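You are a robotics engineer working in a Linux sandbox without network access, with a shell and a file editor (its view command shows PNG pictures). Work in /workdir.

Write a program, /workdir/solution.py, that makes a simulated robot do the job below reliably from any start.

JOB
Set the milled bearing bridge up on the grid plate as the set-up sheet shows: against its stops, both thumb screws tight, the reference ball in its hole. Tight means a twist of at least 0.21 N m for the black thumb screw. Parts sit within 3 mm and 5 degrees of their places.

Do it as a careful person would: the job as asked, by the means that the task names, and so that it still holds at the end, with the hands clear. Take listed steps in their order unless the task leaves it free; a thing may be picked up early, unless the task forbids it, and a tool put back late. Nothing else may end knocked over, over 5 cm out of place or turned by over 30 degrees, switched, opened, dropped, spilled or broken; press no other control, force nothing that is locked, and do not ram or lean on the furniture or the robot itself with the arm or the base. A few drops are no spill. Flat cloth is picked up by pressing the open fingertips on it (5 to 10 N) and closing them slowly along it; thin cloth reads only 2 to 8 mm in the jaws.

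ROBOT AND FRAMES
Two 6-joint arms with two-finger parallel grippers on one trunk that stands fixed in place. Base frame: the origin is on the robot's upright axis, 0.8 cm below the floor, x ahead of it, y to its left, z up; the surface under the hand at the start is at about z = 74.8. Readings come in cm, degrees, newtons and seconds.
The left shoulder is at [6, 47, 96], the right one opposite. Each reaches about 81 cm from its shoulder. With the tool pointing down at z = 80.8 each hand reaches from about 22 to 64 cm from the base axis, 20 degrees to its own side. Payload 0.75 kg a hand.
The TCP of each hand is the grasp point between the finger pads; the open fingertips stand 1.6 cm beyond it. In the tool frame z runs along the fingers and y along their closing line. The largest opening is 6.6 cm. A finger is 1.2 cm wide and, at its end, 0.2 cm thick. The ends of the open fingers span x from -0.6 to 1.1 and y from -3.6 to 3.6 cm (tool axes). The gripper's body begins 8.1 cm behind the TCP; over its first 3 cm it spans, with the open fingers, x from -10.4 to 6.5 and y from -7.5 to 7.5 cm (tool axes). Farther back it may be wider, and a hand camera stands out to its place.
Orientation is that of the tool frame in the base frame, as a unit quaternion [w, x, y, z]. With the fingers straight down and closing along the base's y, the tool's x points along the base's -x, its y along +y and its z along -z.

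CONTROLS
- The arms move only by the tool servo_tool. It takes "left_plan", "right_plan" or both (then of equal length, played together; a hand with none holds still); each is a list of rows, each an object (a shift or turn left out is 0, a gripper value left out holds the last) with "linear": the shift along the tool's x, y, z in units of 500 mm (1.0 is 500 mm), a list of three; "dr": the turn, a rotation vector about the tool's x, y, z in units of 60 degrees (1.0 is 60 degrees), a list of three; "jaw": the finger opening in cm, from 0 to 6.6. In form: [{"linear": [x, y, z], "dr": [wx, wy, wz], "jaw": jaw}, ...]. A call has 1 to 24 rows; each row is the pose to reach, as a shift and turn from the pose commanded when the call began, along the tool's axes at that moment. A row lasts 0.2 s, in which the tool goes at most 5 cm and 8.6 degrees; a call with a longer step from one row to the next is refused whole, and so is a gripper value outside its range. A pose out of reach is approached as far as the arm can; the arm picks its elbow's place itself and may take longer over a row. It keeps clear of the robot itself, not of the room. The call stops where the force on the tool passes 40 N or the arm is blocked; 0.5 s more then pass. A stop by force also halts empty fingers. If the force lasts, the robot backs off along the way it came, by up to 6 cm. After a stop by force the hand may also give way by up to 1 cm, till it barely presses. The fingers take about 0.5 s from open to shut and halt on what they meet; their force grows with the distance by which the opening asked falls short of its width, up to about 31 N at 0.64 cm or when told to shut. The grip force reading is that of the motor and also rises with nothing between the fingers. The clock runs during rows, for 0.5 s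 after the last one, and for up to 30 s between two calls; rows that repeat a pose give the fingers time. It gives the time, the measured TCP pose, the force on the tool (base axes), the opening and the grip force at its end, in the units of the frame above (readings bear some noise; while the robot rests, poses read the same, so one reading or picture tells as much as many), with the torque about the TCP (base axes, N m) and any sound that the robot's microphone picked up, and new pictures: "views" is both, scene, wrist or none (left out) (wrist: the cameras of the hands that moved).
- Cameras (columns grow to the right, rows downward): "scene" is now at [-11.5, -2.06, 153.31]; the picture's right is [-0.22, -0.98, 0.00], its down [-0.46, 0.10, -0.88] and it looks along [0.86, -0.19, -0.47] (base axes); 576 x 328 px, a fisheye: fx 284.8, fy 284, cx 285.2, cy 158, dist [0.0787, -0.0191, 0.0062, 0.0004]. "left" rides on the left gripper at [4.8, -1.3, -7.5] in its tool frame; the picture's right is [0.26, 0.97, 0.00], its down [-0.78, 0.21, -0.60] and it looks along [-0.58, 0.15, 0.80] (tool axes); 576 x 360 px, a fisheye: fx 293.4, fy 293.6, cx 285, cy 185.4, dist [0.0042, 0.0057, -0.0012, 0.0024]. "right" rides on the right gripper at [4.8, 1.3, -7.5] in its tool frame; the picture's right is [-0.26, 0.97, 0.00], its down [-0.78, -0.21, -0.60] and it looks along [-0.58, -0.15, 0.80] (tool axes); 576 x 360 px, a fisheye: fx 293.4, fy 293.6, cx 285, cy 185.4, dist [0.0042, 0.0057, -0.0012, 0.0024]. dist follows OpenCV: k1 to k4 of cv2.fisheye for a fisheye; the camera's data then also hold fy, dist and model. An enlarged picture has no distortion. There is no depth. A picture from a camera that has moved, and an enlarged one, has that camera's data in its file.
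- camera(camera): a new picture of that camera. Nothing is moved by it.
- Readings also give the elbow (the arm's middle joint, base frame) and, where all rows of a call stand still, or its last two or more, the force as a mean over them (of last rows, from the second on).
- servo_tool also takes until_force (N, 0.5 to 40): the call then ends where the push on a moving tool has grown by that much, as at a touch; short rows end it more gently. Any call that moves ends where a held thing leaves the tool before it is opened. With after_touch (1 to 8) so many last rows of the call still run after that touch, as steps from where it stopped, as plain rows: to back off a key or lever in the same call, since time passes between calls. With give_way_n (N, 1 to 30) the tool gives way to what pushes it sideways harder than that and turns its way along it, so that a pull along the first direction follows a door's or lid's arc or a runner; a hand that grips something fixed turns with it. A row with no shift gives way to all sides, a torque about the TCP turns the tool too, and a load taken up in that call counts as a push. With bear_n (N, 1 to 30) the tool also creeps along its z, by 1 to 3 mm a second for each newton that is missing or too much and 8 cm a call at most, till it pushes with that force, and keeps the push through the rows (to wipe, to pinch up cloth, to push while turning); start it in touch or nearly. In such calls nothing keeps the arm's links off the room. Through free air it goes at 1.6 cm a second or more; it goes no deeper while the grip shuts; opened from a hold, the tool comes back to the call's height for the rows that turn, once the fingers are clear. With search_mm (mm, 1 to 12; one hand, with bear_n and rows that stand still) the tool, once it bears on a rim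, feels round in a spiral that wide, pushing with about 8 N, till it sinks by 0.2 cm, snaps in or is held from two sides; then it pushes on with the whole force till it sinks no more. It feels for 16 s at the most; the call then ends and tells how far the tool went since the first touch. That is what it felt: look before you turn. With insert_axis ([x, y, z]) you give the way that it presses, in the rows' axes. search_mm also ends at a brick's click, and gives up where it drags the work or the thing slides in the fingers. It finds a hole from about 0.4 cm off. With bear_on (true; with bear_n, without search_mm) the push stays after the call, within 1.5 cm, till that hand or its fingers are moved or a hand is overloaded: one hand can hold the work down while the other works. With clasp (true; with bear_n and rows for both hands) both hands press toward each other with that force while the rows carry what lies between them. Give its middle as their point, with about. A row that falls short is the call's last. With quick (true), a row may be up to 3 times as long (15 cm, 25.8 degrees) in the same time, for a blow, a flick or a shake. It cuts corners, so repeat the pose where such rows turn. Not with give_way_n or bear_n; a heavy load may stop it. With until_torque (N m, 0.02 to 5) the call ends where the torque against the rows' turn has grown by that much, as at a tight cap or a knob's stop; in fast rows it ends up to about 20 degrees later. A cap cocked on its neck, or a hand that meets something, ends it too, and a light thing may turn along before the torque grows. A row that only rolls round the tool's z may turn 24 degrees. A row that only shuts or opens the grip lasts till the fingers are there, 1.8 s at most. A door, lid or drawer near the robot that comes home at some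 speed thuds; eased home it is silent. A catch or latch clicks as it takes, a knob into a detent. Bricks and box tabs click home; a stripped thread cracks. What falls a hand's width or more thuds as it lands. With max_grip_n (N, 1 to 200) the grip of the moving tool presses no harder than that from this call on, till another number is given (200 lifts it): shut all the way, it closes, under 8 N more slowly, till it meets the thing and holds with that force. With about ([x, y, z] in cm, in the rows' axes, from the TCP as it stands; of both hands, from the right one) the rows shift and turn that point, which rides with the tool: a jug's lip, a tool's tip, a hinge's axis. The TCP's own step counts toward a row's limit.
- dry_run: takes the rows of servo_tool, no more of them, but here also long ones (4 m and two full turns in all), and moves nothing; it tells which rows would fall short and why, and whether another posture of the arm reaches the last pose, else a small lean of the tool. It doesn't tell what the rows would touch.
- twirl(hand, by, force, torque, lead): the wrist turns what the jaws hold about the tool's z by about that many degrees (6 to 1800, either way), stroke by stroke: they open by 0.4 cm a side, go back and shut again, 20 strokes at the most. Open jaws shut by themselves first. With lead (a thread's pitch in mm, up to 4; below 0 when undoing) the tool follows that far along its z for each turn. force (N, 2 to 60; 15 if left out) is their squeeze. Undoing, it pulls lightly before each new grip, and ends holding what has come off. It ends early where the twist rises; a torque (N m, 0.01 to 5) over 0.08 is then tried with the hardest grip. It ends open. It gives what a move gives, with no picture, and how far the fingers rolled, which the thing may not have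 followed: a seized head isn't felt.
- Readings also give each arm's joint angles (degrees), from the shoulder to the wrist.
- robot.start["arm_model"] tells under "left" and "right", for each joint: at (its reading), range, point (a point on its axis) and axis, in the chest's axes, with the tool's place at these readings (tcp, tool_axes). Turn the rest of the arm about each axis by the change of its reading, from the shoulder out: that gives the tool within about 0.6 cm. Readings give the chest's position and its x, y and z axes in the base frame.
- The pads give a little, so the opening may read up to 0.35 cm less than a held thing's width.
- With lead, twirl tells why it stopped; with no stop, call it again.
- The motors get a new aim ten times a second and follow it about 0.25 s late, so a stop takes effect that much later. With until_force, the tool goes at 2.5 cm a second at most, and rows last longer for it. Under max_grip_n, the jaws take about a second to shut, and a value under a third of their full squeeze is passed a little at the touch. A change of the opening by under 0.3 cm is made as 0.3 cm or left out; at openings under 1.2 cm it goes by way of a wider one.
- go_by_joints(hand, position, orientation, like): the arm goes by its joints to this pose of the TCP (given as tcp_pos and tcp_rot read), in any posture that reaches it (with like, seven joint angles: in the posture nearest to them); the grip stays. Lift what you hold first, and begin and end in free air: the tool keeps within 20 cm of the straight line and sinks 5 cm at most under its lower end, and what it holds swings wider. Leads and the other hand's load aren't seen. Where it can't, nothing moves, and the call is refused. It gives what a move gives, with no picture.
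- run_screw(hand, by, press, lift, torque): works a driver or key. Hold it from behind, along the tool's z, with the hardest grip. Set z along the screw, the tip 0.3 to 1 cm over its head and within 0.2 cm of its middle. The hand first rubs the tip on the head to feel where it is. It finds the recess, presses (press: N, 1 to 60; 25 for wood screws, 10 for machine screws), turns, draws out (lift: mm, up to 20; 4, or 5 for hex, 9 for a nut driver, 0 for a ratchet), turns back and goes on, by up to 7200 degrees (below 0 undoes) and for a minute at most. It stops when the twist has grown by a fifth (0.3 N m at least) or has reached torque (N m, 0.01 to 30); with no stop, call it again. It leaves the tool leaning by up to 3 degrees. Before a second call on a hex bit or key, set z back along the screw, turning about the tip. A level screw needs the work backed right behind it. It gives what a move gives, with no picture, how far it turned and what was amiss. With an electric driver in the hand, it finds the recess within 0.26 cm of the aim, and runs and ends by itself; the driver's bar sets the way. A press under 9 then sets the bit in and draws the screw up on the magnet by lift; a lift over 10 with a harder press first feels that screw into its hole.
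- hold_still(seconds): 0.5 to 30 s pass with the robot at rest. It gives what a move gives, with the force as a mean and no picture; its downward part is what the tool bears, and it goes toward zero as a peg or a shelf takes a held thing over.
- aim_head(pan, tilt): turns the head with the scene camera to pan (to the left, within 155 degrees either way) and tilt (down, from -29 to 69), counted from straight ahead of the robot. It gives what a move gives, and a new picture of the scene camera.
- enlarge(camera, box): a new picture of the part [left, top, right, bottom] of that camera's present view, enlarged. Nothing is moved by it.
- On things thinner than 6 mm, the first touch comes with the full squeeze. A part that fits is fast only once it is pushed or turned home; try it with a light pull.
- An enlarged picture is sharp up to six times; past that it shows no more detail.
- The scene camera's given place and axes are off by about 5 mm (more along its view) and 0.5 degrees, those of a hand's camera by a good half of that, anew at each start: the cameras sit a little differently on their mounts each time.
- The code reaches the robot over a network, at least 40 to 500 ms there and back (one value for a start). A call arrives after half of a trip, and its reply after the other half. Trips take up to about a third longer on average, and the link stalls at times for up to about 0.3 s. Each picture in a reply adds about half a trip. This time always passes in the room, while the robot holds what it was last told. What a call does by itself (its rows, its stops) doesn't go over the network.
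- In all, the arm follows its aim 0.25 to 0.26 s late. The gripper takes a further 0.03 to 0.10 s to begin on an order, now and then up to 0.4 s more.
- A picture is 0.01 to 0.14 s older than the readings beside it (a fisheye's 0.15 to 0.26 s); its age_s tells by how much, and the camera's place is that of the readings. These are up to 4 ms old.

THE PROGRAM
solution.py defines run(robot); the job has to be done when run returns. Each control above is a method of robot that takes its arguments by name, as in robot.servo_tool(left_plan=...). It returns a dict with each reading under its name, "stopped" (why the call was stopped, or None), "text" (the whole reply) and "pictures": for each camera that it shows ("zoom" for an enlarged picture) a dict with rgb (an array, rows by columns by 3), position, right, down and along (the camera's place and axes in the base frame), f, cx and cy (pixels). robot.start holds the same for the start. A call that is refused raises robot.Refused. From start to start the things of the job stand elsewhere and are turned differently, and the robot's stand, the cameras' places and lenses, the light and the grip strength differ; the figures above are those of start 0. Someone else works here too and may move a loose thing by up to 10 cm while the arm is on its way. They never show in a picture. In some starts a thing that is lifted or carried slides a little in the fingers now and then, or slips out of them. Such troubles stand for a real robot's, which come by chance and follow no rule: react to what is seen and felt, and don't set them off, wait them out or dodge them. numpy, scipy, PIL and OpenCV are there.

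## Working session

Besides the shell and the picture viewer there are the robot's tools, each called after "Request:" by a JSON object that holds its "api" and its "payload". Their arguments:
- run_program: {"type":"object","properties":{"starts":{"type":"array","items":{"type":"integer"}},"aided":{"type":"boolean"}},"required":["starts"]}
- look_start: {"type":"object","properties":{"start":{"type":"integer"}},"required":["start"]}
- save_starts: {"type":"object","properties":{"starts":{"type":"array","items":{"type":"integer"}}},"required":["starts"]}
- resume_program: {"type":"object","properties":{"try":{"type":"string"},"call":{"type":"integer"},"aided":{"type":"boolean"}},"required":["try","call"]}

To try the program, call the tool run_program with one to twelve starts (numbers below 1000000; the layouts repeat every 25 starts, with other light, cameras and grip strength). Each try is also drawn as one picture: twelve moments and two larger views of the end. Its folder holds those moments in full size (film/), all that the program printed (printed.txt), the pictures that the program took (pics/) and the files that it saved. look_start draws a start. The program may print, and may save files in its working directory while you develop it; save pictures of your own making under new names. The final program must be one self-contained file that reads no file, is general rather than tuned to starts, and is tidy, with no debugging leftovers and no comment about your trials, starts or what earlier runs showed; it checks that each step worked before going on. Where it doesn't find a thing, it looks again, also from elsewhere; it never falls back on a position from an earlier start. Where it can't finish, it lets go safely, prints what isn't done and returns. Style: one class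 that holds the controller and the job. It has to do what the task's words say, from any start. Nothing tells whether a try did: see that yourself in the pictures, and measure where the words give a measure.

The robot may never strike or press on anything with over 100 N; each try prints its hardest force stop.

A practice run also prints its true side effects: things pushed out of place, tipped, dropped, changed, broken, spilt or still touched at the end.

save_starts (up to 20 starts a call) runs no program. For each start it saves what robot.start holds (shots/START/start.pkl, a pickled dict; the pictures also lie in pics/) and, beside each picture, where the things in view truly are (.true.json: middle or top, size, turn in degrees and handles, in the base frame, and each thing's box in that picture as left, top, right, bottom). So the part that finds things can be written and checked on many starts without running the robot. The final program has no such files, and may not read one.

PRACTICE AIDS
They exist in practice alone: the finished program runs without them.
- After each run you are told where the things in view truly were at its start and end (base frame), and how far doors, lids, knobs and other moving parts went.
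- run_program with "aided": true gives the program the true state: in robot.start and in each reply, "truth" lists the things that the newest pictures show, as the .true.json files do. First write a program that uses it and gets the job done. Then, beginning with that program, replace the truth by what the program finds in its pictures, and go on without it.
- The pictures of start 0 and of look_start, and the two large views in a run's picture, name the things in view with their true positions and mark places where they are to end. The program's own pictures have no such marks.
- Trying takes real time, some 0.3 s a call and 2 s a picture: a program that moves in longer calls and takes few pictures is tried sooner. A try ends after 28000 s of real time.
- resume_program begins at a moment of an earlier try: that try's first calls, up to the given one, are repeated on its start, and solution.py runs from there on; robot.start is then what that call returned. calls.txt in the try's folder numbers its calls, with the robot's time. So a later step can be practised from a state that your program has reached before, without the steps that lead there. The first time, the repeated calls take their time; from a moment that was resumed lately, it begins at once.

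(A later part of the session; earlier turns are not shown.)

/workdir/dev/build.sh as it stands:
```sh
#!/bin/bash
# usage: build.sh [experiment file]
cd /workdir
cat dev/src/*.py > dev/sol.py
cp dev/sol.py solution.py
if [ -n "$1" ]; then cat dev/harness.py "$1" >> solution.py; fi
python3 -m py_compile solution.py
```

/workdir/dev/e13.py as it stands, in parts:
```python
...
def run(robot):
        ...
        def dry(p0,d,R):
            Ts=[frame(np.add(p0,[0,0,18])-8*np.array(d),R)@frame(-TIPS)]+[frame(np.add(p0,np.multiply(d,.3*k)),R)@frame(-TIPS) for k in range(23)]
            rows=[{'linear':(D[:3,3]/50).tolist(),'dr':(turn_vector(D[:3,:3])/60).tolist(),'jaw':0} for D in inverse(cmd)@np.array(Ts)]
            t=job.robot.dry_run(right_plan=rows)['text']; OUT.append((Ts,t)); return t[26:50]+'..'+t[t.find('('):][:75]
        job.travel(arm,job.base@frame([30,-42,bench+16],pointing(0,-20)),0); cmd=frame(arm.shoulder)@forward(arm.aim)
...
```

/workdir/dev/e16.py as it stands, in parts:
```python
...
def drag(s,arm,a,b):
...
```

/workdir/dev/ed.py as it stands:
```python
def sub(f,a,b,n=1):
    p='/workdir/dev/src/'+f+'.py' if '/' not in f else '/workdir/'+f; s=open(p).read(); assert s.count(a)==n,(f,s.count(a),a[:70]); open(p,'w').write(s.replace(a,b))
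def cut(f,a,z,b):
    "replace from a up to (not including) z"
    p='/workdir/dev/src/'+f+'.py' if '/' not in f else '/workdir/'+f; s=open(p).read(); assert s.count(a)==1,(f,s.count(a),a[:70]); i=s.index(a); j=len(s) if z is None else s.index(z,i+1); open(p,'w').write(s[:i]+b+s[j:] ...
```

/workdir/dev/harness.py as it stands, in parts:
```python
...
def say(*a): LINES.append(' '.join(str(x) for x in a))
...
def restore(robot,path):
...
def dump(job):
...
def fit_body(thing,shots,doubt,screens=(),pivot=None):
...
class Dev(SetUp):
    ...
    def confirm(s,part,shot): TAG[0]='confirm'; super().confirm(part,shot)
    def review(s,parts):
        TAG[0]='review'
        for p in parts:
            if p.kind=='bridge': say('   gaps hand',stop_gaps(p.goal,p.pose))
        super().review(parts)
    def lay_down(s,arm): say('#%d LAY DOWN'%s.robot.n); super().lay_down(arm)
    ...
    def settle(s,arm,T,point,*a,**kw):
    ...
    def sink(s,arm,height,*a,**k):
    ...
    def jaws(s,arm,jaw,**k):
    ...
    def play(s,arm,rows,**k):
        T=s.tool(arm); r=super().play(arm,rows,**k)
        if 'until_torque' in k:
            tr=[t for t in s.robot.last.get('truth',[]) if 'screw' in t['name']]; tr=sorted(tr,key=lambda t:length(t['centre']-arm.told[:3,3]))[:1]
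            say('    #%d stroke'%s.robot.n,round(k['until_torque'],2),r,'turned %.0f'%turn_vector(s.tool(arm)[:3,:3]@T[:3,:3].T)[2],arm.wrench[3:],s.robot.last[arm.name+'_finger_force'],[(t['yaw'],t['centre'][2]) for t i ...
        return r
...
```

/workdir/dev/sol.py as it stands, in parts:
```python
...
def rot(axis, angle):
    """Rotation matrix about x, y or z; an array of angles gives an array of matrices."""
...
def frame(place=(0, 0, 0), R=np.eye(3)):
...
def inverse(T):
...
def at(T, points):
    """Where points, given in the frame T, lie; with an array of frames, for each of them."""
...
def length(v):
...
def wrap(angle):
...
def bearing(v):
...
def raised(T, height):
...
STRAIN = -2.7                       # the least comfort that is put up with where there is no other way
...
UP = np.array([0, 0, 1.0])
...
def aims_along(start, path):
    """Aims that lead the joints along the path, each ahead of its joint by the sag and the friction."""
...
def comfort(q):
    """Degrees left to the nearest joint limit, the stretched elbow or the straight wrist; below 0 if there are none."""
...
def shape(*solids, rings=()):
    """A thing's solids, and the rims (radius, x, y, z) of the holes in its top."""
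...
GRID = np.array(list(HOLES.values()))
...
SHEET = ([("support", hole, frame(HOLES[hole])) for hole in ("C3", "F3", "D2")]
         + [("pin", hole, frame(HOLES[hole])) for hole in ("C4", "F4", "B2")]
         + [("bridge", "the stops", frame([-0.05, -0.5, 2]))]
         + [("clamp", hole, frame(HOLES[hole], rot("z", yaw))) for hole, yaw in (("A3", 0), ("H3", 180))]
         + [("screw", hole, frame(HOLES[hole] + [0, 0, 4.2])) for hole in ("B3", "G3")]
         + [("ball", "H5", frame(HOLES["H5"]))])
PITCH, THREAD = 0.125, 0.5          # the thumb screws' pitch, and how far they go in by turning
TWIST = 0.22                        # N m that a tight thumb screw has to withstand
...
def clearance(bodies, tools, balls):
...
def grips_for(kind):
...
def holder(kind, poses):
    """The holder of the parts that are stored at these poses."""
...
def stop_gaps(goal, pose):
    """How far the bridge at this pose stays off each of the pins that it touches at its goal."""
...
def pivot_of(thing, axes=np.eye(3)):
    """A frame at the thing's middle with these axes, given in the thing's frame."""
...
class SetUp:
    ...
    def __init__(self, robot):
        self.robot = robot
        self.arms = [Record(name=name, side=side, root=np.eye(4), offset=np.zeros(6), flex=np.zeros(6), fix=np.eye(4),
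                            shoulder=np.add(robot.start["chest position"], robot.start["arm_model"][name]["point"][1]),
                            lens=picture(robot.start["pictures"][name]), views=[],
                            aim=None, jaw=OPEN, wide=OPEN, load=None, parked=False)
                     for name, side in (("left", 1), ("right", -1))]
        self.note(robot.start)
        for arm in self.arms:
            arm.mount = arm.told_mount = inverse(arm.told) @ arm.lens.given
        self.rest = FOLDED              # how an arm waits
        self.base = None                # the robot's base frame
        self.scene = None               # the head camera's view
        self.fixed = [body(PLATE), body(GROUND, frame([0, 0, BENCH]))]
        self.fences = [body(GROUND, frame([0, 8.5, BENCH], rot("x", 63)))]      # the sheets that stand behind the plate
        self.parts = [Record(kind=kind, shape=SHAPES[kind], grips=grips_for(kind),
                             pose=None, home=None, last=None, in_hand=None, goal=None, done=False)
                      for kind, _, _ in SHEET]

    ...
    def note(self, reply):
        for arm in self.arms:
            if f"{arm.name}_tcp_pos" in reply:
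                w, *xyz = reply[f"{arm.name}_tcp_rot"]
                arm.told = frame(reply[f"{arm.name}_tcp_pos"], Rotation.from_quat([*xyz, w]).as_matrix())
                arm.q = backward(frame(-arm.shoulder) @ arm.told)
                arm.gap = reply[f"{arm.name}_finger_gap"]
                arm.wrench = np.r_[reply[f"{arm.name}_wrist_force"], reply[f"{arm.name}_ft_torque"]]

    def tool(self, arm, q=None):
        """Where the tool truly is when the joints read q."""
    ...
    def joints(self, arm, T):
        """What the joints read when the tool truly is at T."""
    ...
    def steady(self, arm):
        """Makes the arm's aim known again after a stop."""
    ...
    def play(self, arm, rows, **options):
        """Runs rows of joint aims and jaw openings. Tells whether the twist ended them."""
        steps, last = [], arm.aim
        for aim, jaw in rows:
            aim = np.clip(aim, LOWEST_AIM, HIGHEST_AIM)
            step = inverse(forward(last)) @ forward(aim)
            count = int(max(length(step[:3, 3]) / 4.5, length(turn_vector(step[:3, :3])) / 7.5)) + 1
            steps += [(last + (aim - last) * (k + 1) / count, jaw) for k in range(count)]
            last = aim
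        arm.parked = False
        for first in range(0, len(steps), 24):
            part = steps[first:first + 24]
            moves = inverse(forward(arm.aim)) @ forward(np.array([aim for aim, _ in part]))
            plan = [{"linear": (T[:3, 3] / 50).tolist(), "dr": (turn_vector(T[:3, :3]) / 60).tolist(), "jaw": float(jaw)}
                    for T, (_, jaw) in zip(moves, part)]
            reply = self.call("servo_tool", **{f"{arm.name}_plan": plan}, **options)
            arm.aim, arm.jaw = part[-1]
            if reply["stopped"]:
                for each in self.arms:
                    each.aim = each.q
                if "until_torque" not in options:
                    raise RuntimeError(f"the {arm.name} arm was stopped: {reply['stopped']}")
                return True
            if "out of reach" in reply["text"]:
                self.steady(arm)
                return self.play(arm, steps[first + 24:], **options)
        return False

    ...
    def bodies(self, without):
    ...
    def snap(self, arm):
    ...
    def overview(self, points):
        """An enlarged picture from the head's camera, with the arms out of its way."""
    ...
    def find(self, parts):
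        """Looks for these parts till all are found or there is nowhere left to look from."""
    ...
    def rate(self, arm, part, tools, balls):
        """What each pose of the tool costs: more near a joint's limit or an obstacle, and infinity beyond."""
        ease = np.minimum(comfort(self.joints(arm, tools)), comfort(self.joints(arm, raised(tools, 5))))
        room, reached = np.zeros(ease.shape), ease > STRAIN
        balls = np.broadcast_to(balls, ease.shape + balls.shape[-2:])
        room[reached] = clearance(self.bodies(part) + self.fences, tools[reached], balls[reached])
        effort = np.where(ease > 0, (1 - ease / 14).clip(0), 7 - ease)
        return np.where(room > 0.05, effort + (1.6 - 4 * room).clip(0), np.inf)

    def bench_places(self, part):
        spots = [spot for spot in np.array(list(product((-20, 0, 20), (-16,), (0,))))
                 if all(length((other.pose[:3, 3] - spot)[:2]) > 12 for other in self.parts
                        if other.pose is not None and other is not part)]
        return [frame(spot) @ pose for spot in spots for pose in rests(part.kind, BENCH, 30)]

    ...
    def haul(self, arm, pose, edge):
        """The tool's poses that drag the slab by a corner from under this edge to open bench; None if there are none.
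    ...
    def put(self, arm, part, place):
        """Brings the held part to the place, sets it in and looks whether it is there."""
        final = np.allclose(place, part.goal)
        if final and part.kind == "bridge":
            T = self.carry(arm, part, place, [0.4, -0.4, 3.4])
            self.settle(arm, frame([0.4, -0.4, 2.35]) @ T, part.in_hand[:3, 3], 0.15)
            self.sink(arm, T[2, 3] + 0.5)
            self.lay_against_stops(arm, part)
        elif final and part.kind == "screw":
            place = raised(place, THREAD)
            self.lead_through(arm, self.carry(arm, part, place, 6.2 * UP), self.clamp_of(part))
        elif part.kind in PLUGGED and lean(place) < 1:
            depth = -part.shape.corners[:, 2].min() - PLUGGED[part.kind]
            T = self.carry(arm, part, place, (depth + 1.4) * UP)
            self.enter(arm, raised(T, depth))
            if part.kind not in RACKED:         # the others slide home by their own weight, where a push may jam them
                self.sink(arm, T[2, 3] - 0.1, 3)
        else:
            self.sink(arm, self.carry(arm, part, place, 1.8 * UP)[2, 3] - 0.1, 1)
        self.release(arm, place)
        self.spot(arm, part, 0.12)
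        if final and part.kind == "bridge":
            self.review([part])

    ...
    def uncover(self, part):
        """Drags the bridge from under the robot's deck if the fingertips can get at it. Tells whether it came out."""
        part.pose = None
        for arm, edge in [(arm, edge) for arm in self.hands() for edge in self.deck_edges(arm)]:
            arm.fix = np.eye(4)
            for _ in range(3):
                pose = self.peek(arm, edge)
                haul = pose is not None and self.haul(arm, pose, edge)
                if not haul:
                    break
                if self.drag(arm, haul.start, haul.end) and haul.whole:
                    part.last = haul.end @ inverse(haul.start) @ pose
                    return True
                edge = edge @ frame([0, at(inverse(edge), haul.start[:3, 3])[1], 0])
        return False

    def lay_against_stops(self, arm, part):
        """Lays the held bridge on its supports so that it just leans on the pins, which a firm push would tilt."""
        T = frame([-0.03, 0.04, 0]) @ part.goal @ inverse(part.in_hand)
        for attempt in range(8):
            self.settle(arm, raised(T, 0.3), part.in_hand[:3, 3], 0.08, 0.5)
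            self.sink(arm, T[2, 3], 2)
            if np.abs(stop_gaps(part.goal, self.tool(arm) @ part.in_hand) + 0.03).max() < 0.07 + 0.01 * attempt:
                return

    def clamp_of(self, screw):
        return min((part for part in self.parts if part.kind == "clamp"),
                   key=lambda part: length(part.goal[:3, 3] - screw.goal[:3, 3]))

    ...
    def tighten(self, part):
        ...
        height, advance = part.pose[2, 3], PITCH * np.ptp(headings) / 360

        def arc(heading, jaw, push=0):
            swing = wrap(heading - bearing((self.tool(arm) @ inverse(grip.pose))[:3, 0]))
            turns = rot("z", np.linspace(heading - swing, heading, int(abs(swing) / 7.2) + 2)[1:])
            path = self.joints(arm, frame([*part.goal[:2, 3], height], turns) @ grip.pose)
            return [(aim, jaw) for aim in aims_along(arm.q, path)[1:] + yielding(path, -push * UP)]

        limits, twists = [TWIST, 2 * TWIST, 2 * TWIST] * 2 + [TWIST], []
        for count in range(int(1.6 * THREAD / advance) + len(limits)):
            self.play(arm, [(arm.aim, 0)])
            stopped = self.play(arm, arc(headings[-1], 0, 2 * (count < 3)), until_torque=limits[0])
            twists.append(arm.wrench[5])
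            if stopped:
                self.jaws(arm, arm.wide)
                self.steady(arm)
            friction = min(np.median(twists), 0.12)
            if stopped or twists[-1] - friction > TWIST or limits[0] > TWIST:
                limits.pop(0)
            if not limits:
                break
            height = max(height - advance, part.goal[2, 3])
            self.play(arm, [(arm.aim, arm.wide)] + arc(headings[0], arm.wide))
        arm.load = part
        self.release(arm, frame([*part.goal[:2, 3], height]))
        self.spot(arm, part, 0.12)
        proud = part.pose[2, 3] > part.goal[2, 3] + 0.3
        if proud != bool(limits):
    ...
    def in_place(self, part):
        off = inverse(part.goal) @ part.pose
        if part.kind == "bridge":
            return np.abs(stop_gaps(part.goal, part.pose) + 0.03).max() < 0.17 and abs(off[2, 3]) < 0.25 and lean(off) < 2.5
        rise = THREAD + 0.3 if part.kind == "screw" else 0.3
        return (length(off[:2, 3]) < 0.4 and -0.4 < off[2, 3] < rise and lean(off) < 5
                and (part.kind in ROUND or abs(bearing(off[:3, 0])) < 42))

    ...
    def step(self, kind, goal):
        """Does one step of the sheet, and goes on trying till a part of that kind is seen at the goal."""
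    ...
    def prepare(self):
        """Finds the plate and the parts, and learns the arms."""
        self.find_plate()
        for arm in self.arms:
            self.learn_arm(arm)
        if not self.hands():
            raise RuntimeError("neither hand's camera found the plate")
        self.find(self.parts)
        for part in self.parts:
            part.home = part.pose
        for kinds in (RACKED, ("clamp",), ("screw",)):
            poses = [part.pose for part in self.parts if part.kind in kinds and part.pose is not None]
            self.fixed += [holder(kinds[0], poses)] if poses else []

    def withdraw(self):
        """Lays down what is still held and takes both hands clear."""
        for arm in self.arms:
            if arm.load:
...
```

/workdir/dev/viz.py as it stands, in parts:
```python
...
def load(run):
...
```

```bash
cd /workdir/dev && cat > /tmp/v6.py <<'E'
import sys,glob; sys.path.insert(0,'/workdir/dev')
from viz import *
np.set_printoptions(precision=2)
for r in sys.argv[1:]:
    D=load(r); seq=[]; prev=-99
    for l in D['log']:
        if 'until_torque' in l['kw']:
            if l['n']-prev>8: seq.append([])
            prev=l['n']; seq[-1].append(l)
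    for s in seq[:2]:
        print(r,'---')
        h='right' if 'right_plan' in s[0]['kw'] else 'left'
        tz=np.array([l['r'][h+'_ft_torque'][2] for l in s]); k=max(np.argmax(tz>0.13)-2,0)
        for l in s[k:k+10]:
            x=l['r']; tr=sorted([t for t in x.get('truth',[]) if 'screw' in t['name']],key=lambda t:length(np.subtract(t['centre'],x[h+'_tcp_pos'])))[:1]
            print(l['n'],l['kw']['until_torque'],bool(x['stopped']),x[h+'_tcp_pos'],x[h+'_wrist_force'],x[h+'_ft_torque'],x[h+'_finger_gap'],x[h+'_finger_force'],[t['yaw'] for t in tr])
E
python3 /tmp/v6.py 046_start11 029_start11
```

```text
046_start11 ---
464 0.22 False [38.86, -69.92, 83.15] [-11.1, 4.9, 4.0] [0.1, -0.41, 0.01] 2.67 20.9 [47.0]
467 0.22 False [38.88, -69.99, 83.24] [-12.0, 5.4, 7.7] [0.1, -0.35, 0.03] 2.67 21.0 [-24.0]
470 0.22 False [38.91, -70.2, 83.14] [-9.5, 2.6, 3.2] [0.09, -0.35, 0.25] 2.67 21.4 [-72.0]
473 0.44 False [38.89, -69.99, 83.17] [-9.2, 4.0, 3.4] [0.07, -0.34, 0.19] 2.67 21.5 [-76.0]
476 0.44 False [38.86, -69.83, 83.19] [-8.2, 3.2, -0.7] [0.06, -0.34, 0.19] 2.67 21.1 [-78.0]
479 0.22 False [38.9, -70.0, 83.1] [-11.3, 4.5, 2.8] [0.01, -0.3, 0.3] 2.7 20.9 [-81.0]
482 0.44 False [38.87, -69.86, 83.12] [-9.4, 3.9, 0.5] [0.08, -0.35, 0.25] 2.7 20.6 [-83.0]
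485 0.44 False [38.91, -70.1, 83.22] [-9.2, 3.0, 3.3] [0.07, -0.25, 0.31] 2.7 21.4 [-85.0]
488 0.22 False [38.9, -69.98, 83.15] [-8.8, 2.4, 1.5] [0.04, -0.29, 0.3] 2.67 21.5 [-87.0]
046_start11 ---
575 0.22 False [28.37, -80.44, 83.16] [-3.6, 1.8, -4.5] [-0.2, -0.29, 0.01] 2.67 20.7 [-5.0]
578 0.22 False [28.36, -80.47, 83.13] [-2.8, 1.9, -6.9] [-0.16, -0.31, 0.02] 2.7 20.8 [-75.0]
581 0.22 False [28.33, -80.3, 83.21] [-6.8, 6.4, -1.8] [-0.09, -0.3, 0.21] 2.7 21.1 [-123.0]
584 0.22 False [28.37, -80.34, 83.15] [-4.3, 1.7, -6.2] [-0.16, -0.3, 0.18] 2.67 21.0 [-129.0]
587 0.22 False [28.27, -80.1, 83.09] [-7.5, 7.4, -3.0] [-0.11, -0.28, 0.13] 2.67 21.0 [-132.0]
590 0.22 False [28.33, -80.18, 83.17] [-6.0, 5.2, 0.2] [-0.01, -0.39, 0.12] 2.67 21.1 [-135.0]
593 0.22 False [28.29, -80.07, 83.13] [-6.4, 6.4, -1.4] [-0.1, -0.29, 0.14] 2.67 20.8 [-138.0]
596 0.22 False [28.31, -80.23, 83.19] [-6.3, 5.5, -1.7] [-0.1, -0.25, 0.17] 2.67 20.6 [-140.0]
599 0.22 False [28.32, -80.2, 83.2] [-5.6, 5.2, -3.4] [-0.06, -0.26, 0.15] 2.7 21.3 [-141.0]
602 0.22 False [28.32, -80.21, 83.17] [-6.2, 5.3, -4.0] [-0.11, -0.26, 0.19] 2.7 20.9 [-143.0]
029_start11 ---
381 0.22 False [38.86, -69.83, 82.97] [-10.8, 5.9, 5.2] [0.15, -0.32, 0.02] 2.67 20.9 [107.0]
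384 0.22 False [38.87, -69.93, 83.09] [-10.3, 4.9, 4.5] [0.08, -0.4, 0.06] 2.67 21.0 [38.0]
387 0.22 False [38.85, -69.85, 82.89] [-9.6, 5.0, 0.7] [-0.05, -0.37, 0.18] 2.67 21.0 [-30.0]
390 0.22 False [38.85, -69.86, 82.96] [-9.7, 3.7, 3.2] [0.09, -0.36, 0.02] 2.67 20.5 [-100.0]
393 0.22 False [38.88, -70.09, 83.03] [-10.7, 5.5, 5.8] [0.12, -0.39, 0.05] 2.67 21.5 [-170.0]
396 0.22 False [38.87, -69.8, 82.83] [-10.3, 6.1, 2.5] [-0.03, -0.4, 0.16] 2.7 21.4 [120.0]
399 0.22 False [38.82, -69.7, 82.78] [-10.5, 5.8, 3.0] [0.13, -0.28, 0.05] 2.67 21.2 [50.0]
402 0.22 False [38.85, -69.77, 82.81] [-10.0, 5.1, 2.5] [0.12, -0.28, 0.06] 2.67 21.3 [-20.0]
405 0.22 False [38.85, -69.81, 82.94] [-7.9, 3.8, 0.6] [-0.07, -0.2, 0.3] 2.67 21.1 [-70.0]
408 0.22 False [38.86, -69.81, 82.91] [-8.0, 4.0, 1.8] [-0.04, -0.14, 0.27] 2.67 21.2 [-74.0]
029_start11 ---
505 0.22 False [38.88, -70.05, 82.69] [-9.1, 3.1, 3.2] [-0.03, -0.29, 0.35] 2.67 21.0 [-94.0]
508 0.22 False [38.92, -70.07, 82.83] [-9.6, 4.1, 5.5] [0.09, -0.31, 0.2] 2.67 21.1 [-95.0]
511 0.22 False [38.86, -69.88, 82.87] [-9.2, 3.7, 4.2] [0.09, -0.37, 0.16] 2.67 21.2 [-95.0]
514 0.22 False [38.86, -69.92, 83.03] [-8.8, 4.1, 2.9] [0.06, -0.34, 0.19] 2.67 21.1 [-96.0]
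517 0.22 False [38.87, -70.02, 82.96] [-9.8, 3.8, 2.0] [-0.04, -0.31, 0.28] 2.67 20.7 [-97.0]
520 0.22 False [38.87, -69.98, 82.95] [-8.8, 4.3, 1.4] [-0.09, -0.3, 0.31] 2.67 21.0 [-97.0]
523 0.22 False [38.92, -70.12, 83.02] [-10.3, 4.1, 5.1] [0.06, -0.31, 0.16] 2.67 21.2 [-98.0]
526 0.22 False [38.89, -70.02, 82.98] [-9.0, 4.2, 3.2] [0.07, -0.32, 0.18] 2.67 20.8 [-98.0]
529 0.22 False [38.87, -70.02, 82.94] [-8.8, 2.9, 3.1] [0.02, -0.12, 0.12] 2.67 20.8 [-99.0]
532 0.22 False [38.87, -69.88, 82.89] [-10.5, 4.2, 2.7] [0.03, -0.35, 0.12] 2.67 21.3 [-99.0]
```

```bash
cd /workdir/dev && head -c 900 tw.py; echo ...; grep -l "until_torque\|twirl" e*.py; cat > /tmp/v7.py <<'E'
import sys,glob; sys.path.insert(0,'/workdir/dev')
from viz import *
np.set_printoptions(precision=2)
for r in sys.argv[1:]:
    r=r.split('/')[-1]
    try: D=load(r)
    except Exception: continue
    seq=[]; prev=-99
    for l in D['log']:
        if 'until_torque' in l['kw']:
            if l['n']-prev>8: seq.append([])
            prev=l['n']; seq[-1].append(l)
    out=[]
    for s in seq[:2]:
        h='right' if 'right_plan' in s[0]['kw'] else 'left'
        out.append(h[0]+' F%.0f fr%2.0f '%(np.median([l['r'][h+'_finger_force'] for l in s]),100*np.median([l['r'][h+'_ft_torque'][2] for l in s[:15]]))+' '.join('%2.0f%s'%(100*l['r'][h+'_ft_torque'][2],'*' if l['r']['stopped'] else ' ') for l in s[-7:]))
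    if out: print(r[9:].rjust(4),' | '.join(out))
E
python3 /tmp/v7.py ../runs/046_* ../runs/029_* ../runs/028_* ../runs/026_*
```

```text
import sys,re,glob,numpy as np
for f in sorted(sum((glob.glob('runs/%s_start*/trace.txt'%a) for a in sys.argv[1:]),[])):
    T=[]
    for l in open(f):
        if 'TURN' in l: T.append([l.split()[2][0]+l.split()[-1]])
        elif ' stroke ' in l:
            w=l.split(); tz=float(re.search(r'\[(.*?)\]',l)[1].split()[2]); g=float(l.split(']')[1].split()[0]); y=re.search(r'\[\((.*?),',l)
            T[-1].append((float(w[2]),w[3]=='True',tz,g,float(y[1]) if y else np.nan,float(w[5])))
    for t in T[:2]:
        S=t[1:]
        if not S: continue
        dy=[0]+[(b[4]-a[4]+180)%360-180 for a,b in zip(S,S[1:])]
        k=next((i for i,s in enumerate(S) if i and (s[1] or abs(dy[i]-s[5])>6)),len(S)-1)
        free=[s[2] for s in S[:k]]
        print(f[5:8],f.split('/')[1][9:],t[0],'g%.0f'%S[0][3],'n%d %.2f..%.2f |'%(k,min(free),max(free)),*['%s%d:%.0f'%('*' if s[1] else '',round(100*s[2]),-d...
  11 r F21 fr 3 25  19  19  30  25  31  30  | r F21 fr 2 20  21  26  19  20  21  16 
  30 r F33 fr 5 35  42  49  -21* 42  30  -17* | r F33 fr-1 25  39  45  -15* 37  29  -16*
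 502 r F26 fr 1 42  27  20  -19* 26  35  -10* | r F26 fr-4 24   9  24  -9* 27  35  32 
 537 r F24 fr 4 36  27  41  37  35  40  40  | r F24 fr-3 21  -17* 14  22  17  16  -16*
 574 r F23 fr 4 -18* 32  40  -24* 34  28  -19* | r F23 fr 0 28  24  20  25  29  36  -16*
 599 r F32 fr 3 -7* 40  29  -14* 25  19  -11* | r F32 fr 0 34  20  16  -17* 12  14  -13*
  11 r F21 fr 4 29  29  31  39  19  34  29  | r F21 fr20 30  31  21  27  24  29  32 
 203 r F33 fr 7 -16* 39  30  -26* 28  34  -38* | r F33 fr 6 -11* 20  28  -15* 41  46  -19*
 208 l F26 fr13 -20* 34  28  -15* 34  35  -11* | r F26 fr 9 26  28  28  -20* 35  45  -17*
 209 r F25 fr10 23  30  -24* 33  44  51  -16* | r F25 fr 3 -16* 39  26  -21* 20  20  -17*
 210 l F33 fr12 -20* 55  54  -22* -12* 41  -23* | r F33 fr 8 -29* 33  50  -23* 41  32  -24*
 211 r F33 fr13 -23* 41  19  -15* 46  31  -17* | r F33 fr 5 -12* 46  31  -16* 23  25  -15*
 212 l F33 fr14 -27* -18* 39  -29* -30* 41  -38* | r F33 fr15 -20* 35  46  -41* 56  57  -15*
 213 l F33 fr11 -14* 45  -13* -43* -19* 54  -35* | r F33 fr 9 -21* 49  -19* -40* -17* -17* -39*
 214 l F33 fr10 -21* 42  -16* -32* 49  42  -25* | r F33 fr 9 -22* 44  53  -35* 52  34  -23*
 215 r F33 fr10 31  33  -17* 40  43  49  -16* | r F33 fr 6 -14* 36  27  -24* 19  22  -10*
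 200 l F31 fr 6 -36* 41  -24* -33* 46  37  -27* | r F31 fr12 47  53  -25* 52  52  42  -42*
 201 l F25 fr12 -16* 47  46  -31* 42  30  -22* | r F25 fr11  1* 39  46  -27* 47  45  -26*
 202 l F27 fr11 -24* -19* 34  -16* 49  51  -26* | r F27 fr 7 -35* 43  30  -27* 40  35  -26*
 204 l F28 fr12 -27* 41  29  -20* 50  55  -28* | r F28 fr12 -24* 36  36  -26* 41  53  -41*
 206 l F25 fr10 41  43  34  28  31  23  -11* | r F25 fr12 -29* 31  42  -19* 41  43  -33*
 207 l F33 fr15 -19* -20* -17* -17* -24* 56  -23* | r F33 fr 9 -15* -18* 45  -15* 31  -25* -23*
  34 r F24 fr14 33  33  -17* 26  23  29  -15* | r F24 fr10 27  -16* 33  34  32  42  -15*
```

```bash
cd /workdir && python3 dev/tw.py 029 046 | cut -c1-150
```

```text
029 11 r18 g21 n20 0.00..0.18 | 30:50 27:4 17:3 36:3 24:2 25:2 38:2 30:1 29:1 29:2
029 11 r18 g21 n1 0.35..0.35 | 20:1 16:-0 19:1 28:1 31:-0 16:1 18:-0 12:1 12:-0 34:1
029 203 r30 g34 n20 0.02..0.23 | *-16:13 39:6 30:4 *-26:-0 28:5 34:3 *-38:-1
029 208 l30 g26 n20 0.08..0.28 | 42:14 *-20:1 34:3 28:3 *-15:-0 34:3 35:2 *-11:1
029 208 r30 g26 n5 0.04..0.11 | 8:78 9:73 13:75 9:76 13:74 11:72 9:74 8:77 10:72 5:76
029 209 r30 g26 n20 0.08..0.14 | 36:37 *-26:1 23:5 30:3 *-24:1 33:3 44:4 51:2 *-16:-0
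029 209 r18 g25 n20 0.00..0.08 | *-16:33 39:11 26:4 *-21:-0 20:3 20:2 *-17:1
029 210 l38 g32 n20 0.06..0.17 | 32:54 *-20:7 55:8 54:5 *-22:-0 *-12:2 41:4 *-23:-0
029 210 r30 g33 n3 0.08..0.10 | 7:78 4:75 9:77 10:74 9:75 5:75 7:75 6:75 8:74 16:74
029 211 r38 g33 n20 0.00..0.18 | *-23:51 41:6 19:5 *-15:1 46:3 31:3 *-17:-0
029 211 r18 g33 n20 -0.01..0.11 | *-12:26 46:14 31:4 *-16:-0 23:3 25:3 *-15:-0
029 212 l30 g33 n20 0.10..0.17 | *-27:53 *-18:5 39:6 *-29:-0 *-30:2 41:4 *-38:-0
029 212 r38 g34 n2 0.12..0.14 | 18:77 15:78 19:79 17:79 20:80 13:77 14:78 13:80 17:78 11:78
029 213 l30 g33 n20 0.10..0.21 | *-14:19 45:23 *-13:2 *-43:-0 *-19:1 54:4 *-35:-0
029 213 r30 g33 n20 0.07..0.23 | *-21:15 49:15 *-19:2 *-40:-2 *-17:2 *-17:2 *-39:-1
029 214 l30 g33 n20 0.06..0.15 | *-21:15 42:17 *-16:2 *-32:-0 49:5 42:3 *-25:-0
029 214 r30 g33 n1 0.09..0.09 | 8:77 9:77 11:75 9:78 6:76 7:75 6:76 8:77 6:77 5:75
029 215 r18 g33 n20 0.06..0.15 | 44:52 *-17:2 31:5 33:4 *-17:-0 40:4 43:3 49:3 *-16:-0
029 215 r18 g33 n20 0.02..0.10 | *-14:52 36:6 27:4 *-24:-0 19:3 22:2 *-10:1
046 11 r18 g21 n20 -0.03..0.09 | 25:48 19:4 19:2 30:3 25:2 31:2 30:2
046 11 r18 g20 n21 -0.04..0.05 | 21:48 18:6 13:3 12:3 14:3 17:2 15:1 19:2 12:1 27:2
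046 30 r18 g33 n21 0.02..0.35 | 42:13 49:6 *-21:-0 42:3 30:3 *-17:-0
046 30 r5 g33 n20 -0.07..0.03 | 25:58 39:12 45:6 *-15:1 37:3 29:2 *-16:1
046 502 r18 g26 n20 -0.01..0.04 | *-14:46 42:8 27:5 20:4 *-19:-0 26:3 35:3 *-10:-0
046 502 r5 g26 n20 -0.09..0.00 | 24:54 9:8 24:5 *-9:1 27:4 35:2 32:3
046 537 r18 g24 n20 0.00..0.08 | 36:47 27:5 41:3 37:3 35:3 40:2 40:3
046 537 r5 g24 n21 -0.06..0.21 | 31:14 21:4 *-17:2 14:3 22:1 17:2 16:2 *-16:-0
046 574 r5 g23 n21 -0.02..0.25 | *-18:9 32:6 40:5 *-24:1 34:2 28:3 *-19:-0
046 574 r5 g23 n21 -0.05..0.19 | 44:13 28:5 24:4 20:3 25:3 29:3 36:2 *-16:-0
046 599 r5 g32 n20 -0.03..0.14 | 19:60 *-7:6 40:6 29:4 *-14:1 25:3 19:3 *-11:-0
046 599 r5 g33 n21 -0.08..0.21 | *-10:14 34:4 20:4 16:4 *-17:-0 12:2 14:2 *-13:-0
```

```bash
cd /workdir && sed -n 578,583p runs/046_start11/calls.txt | cut -c1-100; cat > dev/e17.py <<'E'
def run(robot):
    job=restore(robot,'/workdir/runs/046_start11/cp_9.pkl'); S=pickle.load(open('/workdir/runs/046_start11/log.pkl','rb'))['state']
    arm=job.arms[1]; arm.fix=S['arms'][1].fix; part=[p for p in job.parts if p.kind=='screw' and not p.done][0]; part.goal=SHEET[10][2]; part.pose=part.goal
    try:
        _,grip,H=job.stroke(part); arm.wide=arm.jaw=grip.opening; job.steady(arm)
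        def yaw():
            return sorted([t for t in job.robot.last['truth'] if 'screw' in t['name']],key=lambda t:length(t['centre']-arm.told[:3,3]))[0]['yaw']
        def head(): return bearing((job.tool(arm)@inverse(grip.pose))[:3,0])
        def arc(h,jaw,dz=0):
            swing=wrap(h-head()); turns=rot('z',np.linspace(h-swing,h,int(abs(swing)/7.2)+2)[1:])
            path=job.joints(arm,frame(part.goal[:3,3]+dz*UP,turns)@grip.pose); return [(a,jaw) for a in aims_along(arm.q,path)[1:]]
        job.snap(arm)
        def stroke(a,b,step,dz=0):
            job.play(arm,[(arm.aim,arm.wide)]+arc(a,arm.wide,dz)); job.play(arm,[(arm.aim,0)]); out=[]
            for h in np.arange(a,b+np.sign(step)*.1,step)[1:]:
                job.play(arm,arc(h,0,dz)); out.append('%d:%d'%(-yaw(),round(100*arm.wrench[5])))
            say('%d>%d'%(a,b),dz,*out,(job.tool(arm)@inverse(grip.pose))[:3,3]-part.goal[:3,3],arm.gap)
        stroke(H[0],H[0]-25,-5); stroke(H[0]-10,H[0]-55,-3)
        for k in range(6): stroke(H[0]-25,H[0]-45,-4)
        stroke(H[0],H[-1],-5)
        for dz in (-.3,.3,-.5,.5): stroke(H[0]-25,H[0]-45,-4,dz); stroke(H[0]-25,H[0]-45,-4,dz)
        stroke(H[0]-55,H[0]-10,3); stroke(H[0]-55,H[0]-10,3)
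    except Exception: print(traceback.format_exc()[-600:])
    dump(job)
E
bash dev/build.sh dev/e17.py
```

```text
578 1230.5 s servo_tool
579 1234.3 s servo_tool
580 1235.3 s servo_tool
581 1237.8 s servo_tool
582 1241.4 s servo_tool
583 1242.9 s servo_tool
```

Request:
{"api": "resume_program", "payload": {"try": "046_start11", "call": 579, "aided": true}}

```text
start 11: the program ran to its end; ended at 1403 s after 174 calls; force stops 0; side effects: grid screw0 is still touched; picture: runs/047_start11/film.png
truly, at the start (base frame, cm): blue support middle [54.6, -48.9, 76.5], turned -134.0 degrees; red stop pin middle [51.7, -51.9, 77.5], turned -134.0 degrees; reference ball middle [49.2, -61.3, 78.5], turned -134.0 degrees; milled bearing bridge middle [8.4, -73.2, 75.9], turned -158.0 degrees; yellow clamp middle [17.1, -92.5, 77.6], turned -134.0 degrees; yellow clamp middle [20.9, -96.3, 77.6], turned -134.0 degrees; black thumb screw middle [9.1, -100.7, 78.4], turned -134.0 degrees; black thumb screw middle [13.0, -104.4, 78.4], turned -134.0 degrees; leaflet middle [40.2, -112.2, 87.5], turned -137.0 degrees
truly, at the end (base frame, cm): red stop pin middle [32.5, -80.8, 77.7], turned -164.0 degrees; red stop pin middle [36.5, -68.0, 77.7], turned -112.0 degrees; blue support middle [32.3, -72.3, 76.7], turned -126.0 degrees; reference ball middle [49.2, -61.3, 78.5], turned -134.0 degrees; milled bearing bridge middle [33.1, -75.1, 79.8], turned -134.0 degrees; yellow clamp middle [27.7, -81.4, 77.8], turned 44.0 degrees; yellow clamp middle [39.2, -69.6, 77.8], turned -133.0 degrees; black thumb screw middle [28.1, -80.8, 79.2], turned -123.0 degrees; black thumb screw middle [38.6, -70.1, 79.2], turned -86.0 degrees; leaflet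 middle [40.2, -112.2, 87.5], turned -137.0 degrees; set-up sheet middle [72.3, -78.9, 87.5], turned -141.0 degrees
```

```bash
cd /workdir && cp dev/final_031.py solution.py; cat runs/047*/trace.txt
```

```text
#491 TURN right [127.55  57.55] tilt 18
127>102 0 80:4 85:4 89:3 94:8 100:0 [ 0.    0.   -0.01] 2.67
117>72 0 102:7 104:7 107:4 109:10 112:15 114:15 115:14 118:21 120:18 121:18 123:18 125:19 126:14 127:12 127:11 [ 0.04  0.13 -0.01] 2.7
102>82 0 128:17 128:19 129:12 129:10 130:15 [0.03 0.18 0.09] 2.67
102>82 0 130:20 131:20 131:10 131:7 132:8 [0.03 0.17 0.07] 2.67
102>82 0 132:18 133:21 133:16 133:7 134:8 [0.05 0.15 0.07] 2.67
102>82 0 134:17 135:26 135:21 136:13 136:6 [0.03 0.2  0.07] 2.67
102>82 0 136:16 136:27 137:19 138:20 138:15 [0.05 0.22 0.08] 2.67
102>82 0 138:15 138:23 139:26 139:15 140:13 [0.03 0.15 0.03] 2.7
127>57 0 140:14 140:18 140:29 141:23 141:16 141:14 141:19 142:26 142:14 143:8 143:10 143:21 143:24 143:23 [-0.06 -0.12 -0.03] 2.7
102>82 -0.3 143:16 143:12 144:15 144:23 144:22 [ 0.03  0.15 -0.26] 2.67
102>82 -0.3 144:17 144:12 144:20 145:21 145:27 [ 0.04  0.12 -0.28] 2.67
102>82 0.3 145:9 145:8 145:14 145:20 146:29 [0.05 0.26 0.4 ] 2.67
102>82 0.3 146:12 146:10 146:9 146:21 146:25 [0.05 0.24 0.42] 2.67
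102>82 -0.5 146:14 146:14 146:26 146:17 147:27 [ 0.05  0.21 -0.44] 2.67
102>82 -0.5 147:21 147:13 147:9 147:17 147:21 [ 0.05  0.14 -0.48] 2.67
102>82 0.5 148:13 148:11 148:8 148:17 148:22 [0.04 0.18 0.51] 2.67
102>82 0.5 148:15 148:14 148:5 148:13 148:21 [0.03 0.18 0.55] 2.67
72>117 0 148:-16 147:-13 147:-7 147:-7 146:-14 146:-18 145:-21 144:-30 143:-27 142:-29 142:-21 141:-18 140:-18 139:-22 139:-15 [-0.05  0.12  0.17] 2.67
72>117 0 138:-12 138:-15 137:-15 135:-16 135:-10 134:-12 133:-9 133:-8 132:-4 132:-18 131:-17 130:-16 128:-18 125:-17 123:-19 [ 0.09 -0.19 -0.05] 2.67
{'go_by_joints': [1, 0.6], 'camera': [1, 0.7], 'servo_tool': [172, 220.5]} cpu 3
```

```bash
cd /workdir && for s in 112 30 599; do echo == $s; awk '/CHECKPOINT 5/{f=1} /CHECKPOINT 6/{f=0} f' runs/046_start$s/trace.txt | awk '/TAKE/{t=$6} /grid/{g=$0} /settle/{q=$0; sub(/.* q /,"",q); sub(/ gap.*/,"",q)} /review/{d=$0; sub(/.* d /,"",d); sub(/\].*/,"]",d); print t,g,q,d}' | sed 's/  */ /g'; done
```

```text
== 112
18 grid (13, 0.09) shift [ 0.1 -0.08 -0.1 ] [ 2. 53. 72. 5. 113. 6.] [ 0.21 -0.32 -0.01]
18 grid None shift [0. 0. 0.] [ 15. 23. 112. -20. 60. 139.] [ 0.34 -0.19 -0.01]
18 grid None shift [0. 0. 0.] [ 15. 22. 115. -22. 57. 132.] [ 0.28 -0.09 -0. ]
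18 grid None shift [0. 0. 0.] [ 16. 21. 116. -24. 54. 124.] [ 0.21 -0.08 -0. ]
18 grid None shift [0. 0. 0.] [ 17. 19. 119. -26. 51. 117.] [ 0.23 -0.06 -0. ]
18 grid None shift [0. 0. 0.] [ 16. 18. 121. -28. 47. 108.] [ 0.24 -0.04 -0. ]
18 grid (5, 0.11) shift [0. 0. 0.] [ 16. 17. 123. -29. 44. 101.] [ 0.21 -0.09 -0. ]
18 grid None shift [0. 0. 0.] [ -2. 13. 129. 28. 33. -83.] [ 0.02 -0.16 -0.01]
18 grid None shift [0. 0. 0.] [ -3. 15. 127. 27. 37. -93.] [-0.01 -0.15 -0.01]
18 grid (5, 0.03) shift [0. 0. 0.] [ -3. 15. 126. 26. 40. -101.] [ 0. -0.2 -0.01]
18 grid (7, 0.1) shift [ 0.08 -0.11 -0.02] [ -4. 18. 122. 25. 46. -110.] [-0.14 -0.11 -0. ]
18 grid (7, 0.06) shift [ 0.05 -0.12 -0.02] [ -3. 19. 119. 22. 50. -117.] [ 0.01 -0.02 -0. ]
18 grid (8, 0.1) shift [ 0.04 -0.12 -0.04] [ -5. 21. 117. 24. 54. -128.] [ 0.03 -0.15 -0.01]
18 grid (7, 0.08) shift [ 0.04 -0.16 -0.03] [ -2. 21. 116. 18. 55. -132.] [ 0.03 -0.09 -0. ]
18 grid None shift [0. 0. 0.] [ 15. 23. 113. -20. 60. 140.] [ 0.33 -0.2 -0.01]
18 grid None shift [0. 0. 0.] [ 15. 23. 113. -20. 59. 139.] [ 0.31 -0.15 -0.01]
== 30
30 grid (6, 0.58) shift [ 0.13 -0.11 -0.09] [ 5. 33. 97. 0. 83. -1.] [ 0.08 -0.19 -0.01]
18 grid None shift [0. 0. 0.] [ 14. 19. 117. -18. 57. 140.] [ 0.35 -0.07 -0. ]
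18 grid (4, 0.06) shift [0. 0. 0.] [ 14. 19. 118. -21. 55. 132.] [ 0.33 -0.05 -0. ]
18 grid None shift [0. 0. 0.] [ 15. 17. 120. -22. 53. 124.] [ 0.33 -0.04 -0. ]
18 grid None shift [0. 0. 0.] [ 16. 16. 123. -25. 49. 118.] [ 0.31 0.03 -0. ]
18 grid (6, 0.15) shift [0.09 0.04 0.12] [ 16. 15. 124. -26. 46. 110.] [ 0.22 -0.15 -0.01]
18 grid (5, 0.1) shift [0. 0. 0.] [ 15. 13. 127. -26. 42. 99.] [ 0.27 0.01 -0. ]
18 grid None shift [0. 0. 0.] [ -4. 10. 132. 30. 32. -84.] [-0.02 -0.04 -0. ]
== 599
30 grid (11, 0.53) shift [ 0.1 -0.05 -0.07] [ 15. 40. 92. -12. 92. -4.] [0.11 0.03 0. ]
18 grid None shift [0. 0. 0.] [ 19. 17. 121. -23. 53. 142.] [ 0.2 -0.21 -0.01]
18 grid (4, 0.14) shift [0. 0. 0.] [ 19. 15. 123. -25. 50. 134.] [ 0.17 -0.18 -0.01]
18 grid None shift [0. 0. 0.] [ 20. 15. 125. -28. 47. 128.] [ 0.19 -0.17 -0.01]
18 grid (6, 0.14) shift [ 0.04 -0.05 0.15] [ 20. 14. 126. -29. 45. 119.] [ 0.17 -0.29 -0.01]
18 grid (6, 0.09) shift [ 0.1 -0.08 0.01] [ 20. 12. 129. -31. 40. 112.] [ 0.11 -0.09 -0. ]
```

```bash
cd /workdir && for f in runs/028_*/trace.txt runs/029_*/trace.txt runs/046_start{11,502,537,574}/trace.txt; do awk '/CHECKPOINT 5/{f=1} /CHECKPOINT 6/{f=0} f' $f | awk -v r=${f:14:3} '/TAKE/{t=substr($4,1,1) $6} /grid/{g=$2} /settle/{q=$0; sub(/.* q \[/,"",q); sub(/\] gap.*/,"",q); split(q,a," "); q=a[6]} /gaps held/{h=$0; sub(/.*held/,"",h)} /gaps hand/{d=$0; sub(/.*hand/,"",d)} /gaps seen/{s=$0; sub(/.*seen/,"",s); print r,t,g,q,h,d,s}' | sed 's/  */ /g; s/0\././g; s/\[ /[/g'; done
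```

```text
200 r45 (6, -45. [-.1 -.04 -.02] [-.08 -.02 .13] [-.13 .2 .29] False
200 l38 None 12. [-.01 -.02 -.01] [.01 -.09 .01] [.17 -.02 .12] False
200 l38 None 14. [.03 -.08 -.08] [-.05 -.11 .01] [.14 . .18] False
200 l38 None 9. [-.1 -.01 -.07] [-.11 .03 -.03] [.09 .12 .09] True
201 r30 (6, -47. [-.09 -.02 -. ] [-.04 -.03 .01] [-.05 .06 .1 ] True
202 r30 (4, -15. [-.01 -.06 -.04] [.01 -.1 -.04] [-.03 -.04 -.09] True
204 r38 (7, -39. [-.02 -. -.02] [.02 .03 .09] [-.01 .08 .13] True
206 r45 None -71. [-.12 -.07 -.05] [-.01 -.09 -.05] [-.15 -.13 -.07] True
207 r30 (8, -23. [-.09 .05 .03] [-.13 -.02 .1 ] [-.09 -. .15] False
207 r30 (5, -6. [-.06 .03 .02] [-.07 -.03 .01] [-.03 -.03 .03] True
34/ r38 (7, -4. [-.1 -.08 -.08] [-.14 -.05 .03] [-.2 -.04 .02] True
11/ r18 (4, -106. [-.04 -.04 .04] [-.03 . .02] [.06 -. .02] True
203 r38 (6, 75. [. -.04 -.09] [.06 -. -.05] [.18 .17 .08] False
203 r30 None 56. [.06 .03 -.08] [.1 .06 -.04] [.16 .19 .02] False
203 r30 None 52. [.01 -.04 -.15] [.05 .18 -.13] [.05 .22 .01] False
203 r30 None 53. [.01 .03 -.08] [.07 .05 -.07] [.09 .13 -. ] True
208 r38 (6, -51. [-.03 -.1 -.11] [.07 -.07 -.1 ] [.01 .01 . ] True
209 r18 (4, -56. [.02 -.05 -.04] [-.1 -.03 -.03] [-.08 -.07 -.04] True
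210 r30 (7, -38. [-.06 -.07 -.09] [-.06 -.07 -.1 ] [-.07 -.02 -.02] True
211 r30 None 77. [.23 -. -.09] [.12 .25 .01] [.2 .12 .09] False
211 r18 (6, 8. [.04 -.01 -.07] [-.01 -.08 -.12] [.02 -.04 -.05] True
212 r38 (7, -37. [-.02 -.01 -.04] [.03 .04 .14] [-.07 -.14 .03] True
213 r30 (8, -25. [-.1 -.06 -.04] [-.09 -.03 .06] [-.1 .04 .17] False
213 r30 (5, -8. [-.09 -.07 -.07] [-.14 -.06 .07] [-.08 .01 .14] False
213 r30 (5, -8. [-.11 -.1 -.11] [-.16 -.11 -. ] [-.13 -.02 .1 ] True
214 r38 (6, -55. [-.05 -.03 -.02] [-.05 -.05 .06] [-.08 -.04 .1 ] True
215 r18 None 109. [.04 -.02 -.11] [-. .01 -.09] [.17 .03 -.02] False
215 r18 (4, 118. [.06 -.02 -.12] [.01 -.05 -.09] [.19 .01 .02] False
215 r18 None 101. [.12 -.09 -.17] [.09 -.07 -.11] [.19 -.1 .02] False
215 r18 (4, 91. [.06 -.11 -.13] [.07 -.14 -.09] [.17 -.17 -.06] False
215 r18 (5, 82. [.14 -.14 -.17] [.13 -.14 -.17] [.22 -.2 -.16] False
215 r18 (6, 11. [.03 .02 -.05] [-.06 -.1 .02] [. -.07 .02] True
11/ r18 (4, -106. [-.11 -.01 -.01] [-.1 -.01 -.02] [.07 -.21 -.21] False
11/ r18 None 113. [.01 -.04 -.01] [-.03 -.07 -.02] [.18 .05 .07] False
11/ r18 None 105. [.05 .04 .04] [.07 -.02 -.09] [.25 .15 .13] False
11/ r18 (5, 96. [.01 .07 .02] [-.07 .01 .03] [.16 .17 .17] False
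11/ r18 None 85. [-.03 .03 -.03] [-.02 . -.06] [.18 .01 -.02] False
11/ r18 None 75. [.02 .02 -.01] [.03 -.04 -.07] [.22 .01 .03] False
11/ r18 (6, 63. [-.02 .02 -.09] [-. .02 -.12] [.11 .03 -.05] True
502 [21.03 -9.82 -1.34] False
502 r18 (6, 35. [-.06 -.05 -. ] [-.03 -.06 -.09] [-.1 -.07 -.06] True
537 r18 (12, 8. [-.1 -.04 -.03] [-.03 .12 -.02] [.05 .23 .24] False
537 r18 (4, 138. [.06 -.04 -.1 ] [.13 -.03 -.08] [.2 -.14 -.11] False
537 r18 (4, 131. [-.03 -.05 -.09] [.05 -.03 -.09] [.13 -.13 -.12] True
574 r30 (8, 8. [.03 .01 .04] [.03 -.02 -.01] [.13 -.07 .07] True
```

```bash
cd /workdir/dev && cp -r src src_v6 && grep -n "review" src/*.py && python3 - <<'E'
from ed import *
cut('70_job','''        """What each pose of the tool costs''','    def bench_places','''        """What each pose of the tool costs: more near a joint's limit or an obstacle, and infinity beyond.

        A wrist that is rolled farther than while the arm was learnt costs too, as the hand is then less true.
        """
        q = self.joints(arm, tools)
        ease = np.minimum(comfort(q), comfort(self.joints(arm, raised(tools, 5))))
        room, reached = np.zeros(ease.shape), ease > STRAIN
        balls = np.broadcast_to(balls, ease.shape + balls.shape[-2:])
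        room[reached] = clearance(self.bodies(part) + self.fences, tools[reached], balls[reached])
        effort = np.where(ease > 0, (1 - ease / 14).clip(0), 7 - ease) + (np.abs(q[..., 5]) - 45).clip(0) / 80
        return np.where(room > 0.05, effort + (1.6 - 4 * room).clip(0), np.inf)

''')
cut('60_see','    def review(',None,'''    def review(self, part):
        """Measures the bridge on the plate again with the head's camera, and notes how far the hand had it wrong."""
        fit = fit_body(part, [self.overview(GRID)], [0.15, 0.15, 0.03, 1, 1, 2], self.bodies(part), pivot_of(part))
        part.last, part.pose = part.pose, None
        if fit.merit > 0.4:
            part.pose = fit.pose
            self.drifts.append((at(part.last, part.shape.middle) - at(part.pose, part.shape.middle)) * [1, 1, 0])
''')
sub('70_job','self.review([part])','self.review(part)')
sub('50_control','''        self.fixed = [''','''        self.drifts = []                # how far the hand had the bridge wrong, each time that it laid it on
        self.fixed = [''')
sub('50_control','''grips=grips_for(kind),
''','''grips=grips_for(kind), twists=[],
''')
cut('70_job','''        T = frame([-0.03, 0.04, 0]) @ part.goal''','    def clamp_of','''        goal = frame(0.7 * np.mean(self.drifts[-2:], 0)) @ part.goal if self.drifts else part.goal
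        T = frame([-0.03, 0.04, 0]) @ goal @ inverse(part.in_hand)
        for attempt in range(8):
            self.settle(arm, raised(T, 0.3), part.in_hand[:3, 3], 0.08, 0.5)
            self.sink(arm, T[2, 3], 2)
            if np.abs(stop_gaps(goal, self.tool(arm) @ part.in_hand) + 0.03).max() < 0.07 + 0.01 * attempt:
                return

''')
sub('70_job','''            return np.abs(stop_gaps(part.goal, part.pose) + 0.03).max() < 0.17 and abs''','''            slack = np.interp(len(self.drifts), (3, 10), (0.17, 0.27))
            return np.abs(stop_gaps(part.goal, part.pose) + 0.03).max() < slack and abs''')
cut('70_job','''        limits, twists = [TWIST''','''            if not limits:''','''        limits, felt = [TWIST, 2 * TWIST, 2 * TWIST] * 2 + [TWIST], [0]
        for count in range(int(1.6 * THREAD / advance) + len(limits)):
            self.play(arm, [(arm.aim, 0)])
            # The twist swells and ebbs while the pads slip over the knurl, so it is then read at every step.
            for heading in headings[1:] if limits[0] == TWIST < 2 * max(felt[-3:]) else headings[-1:]:
                stopped = self.play(arm, arc(heading, 0, 2 * (count < 3)), until_torque=limits[0])
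                part.twists.append(arm.wrench[5])
                friction = min(np.median(part.twists[:15]), 0.12)
                felt.append(limits[0] if stopped else part.twists[-1] - friction)
                if felt[-1] >= TWIST:
                    break
            if stopped:
                self.jaws(arm, arm.wide)
                self.steady(arm)
            if felt[-1] >= TWIST or limits[0] > TWIST:
                limits.pop(0)
''')
sub('70_job','''            for heading in headings[1:] if limits[0] == TWIST < 2 * max(felt[-3:]) else headings[-1:]:
''','''            stepwise = limits[0] == TWIST and max(felt[-3:]) > TWIST / 2
            for heading in headings[1:] if stepwise else headings[-1:]:
''')
sub('70_job','''                if self.drag(arm, haul.start, haul.end) and haul.whole:
                    part.last = haul.end @ inverse(haul.start) @ pose
                    return True''','''                part.last = haul.end @ inverse(haul.start) @ pose
                if self.drag(arm, haul.start, haul.end) and haul.whole:
                    return True''')
sub('70_job','''            self.fixed += [holder(kinds[0], poses)] if poses else []
''','''            self.fixed += [holder(kinds[0], poses)] if poses else []
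        for part in self.parts:
            if part.kind == "bridge" and part.pose is None and self.uncover(part):
                self.find([part])
''')
sub('dev/harness.py','''    def review(s,parts):
        TAG[0]='review'
        for p in parts:
            if p.kind=='bridge': say('   gaps hand',stop_gaps(p.goal,p.pose))
        super().review(parts)''','''    def review(s,p):
        TAG[0]='review'; say('   gaps hand',stop_gaps(p.goal,p.pose)); super().review(p)''')
E
bash build.sh dev/e16.py
```

```text
src/60_see.py:258:    def review(self, parts):
src/70_job.py:225:            self.review([part])
```

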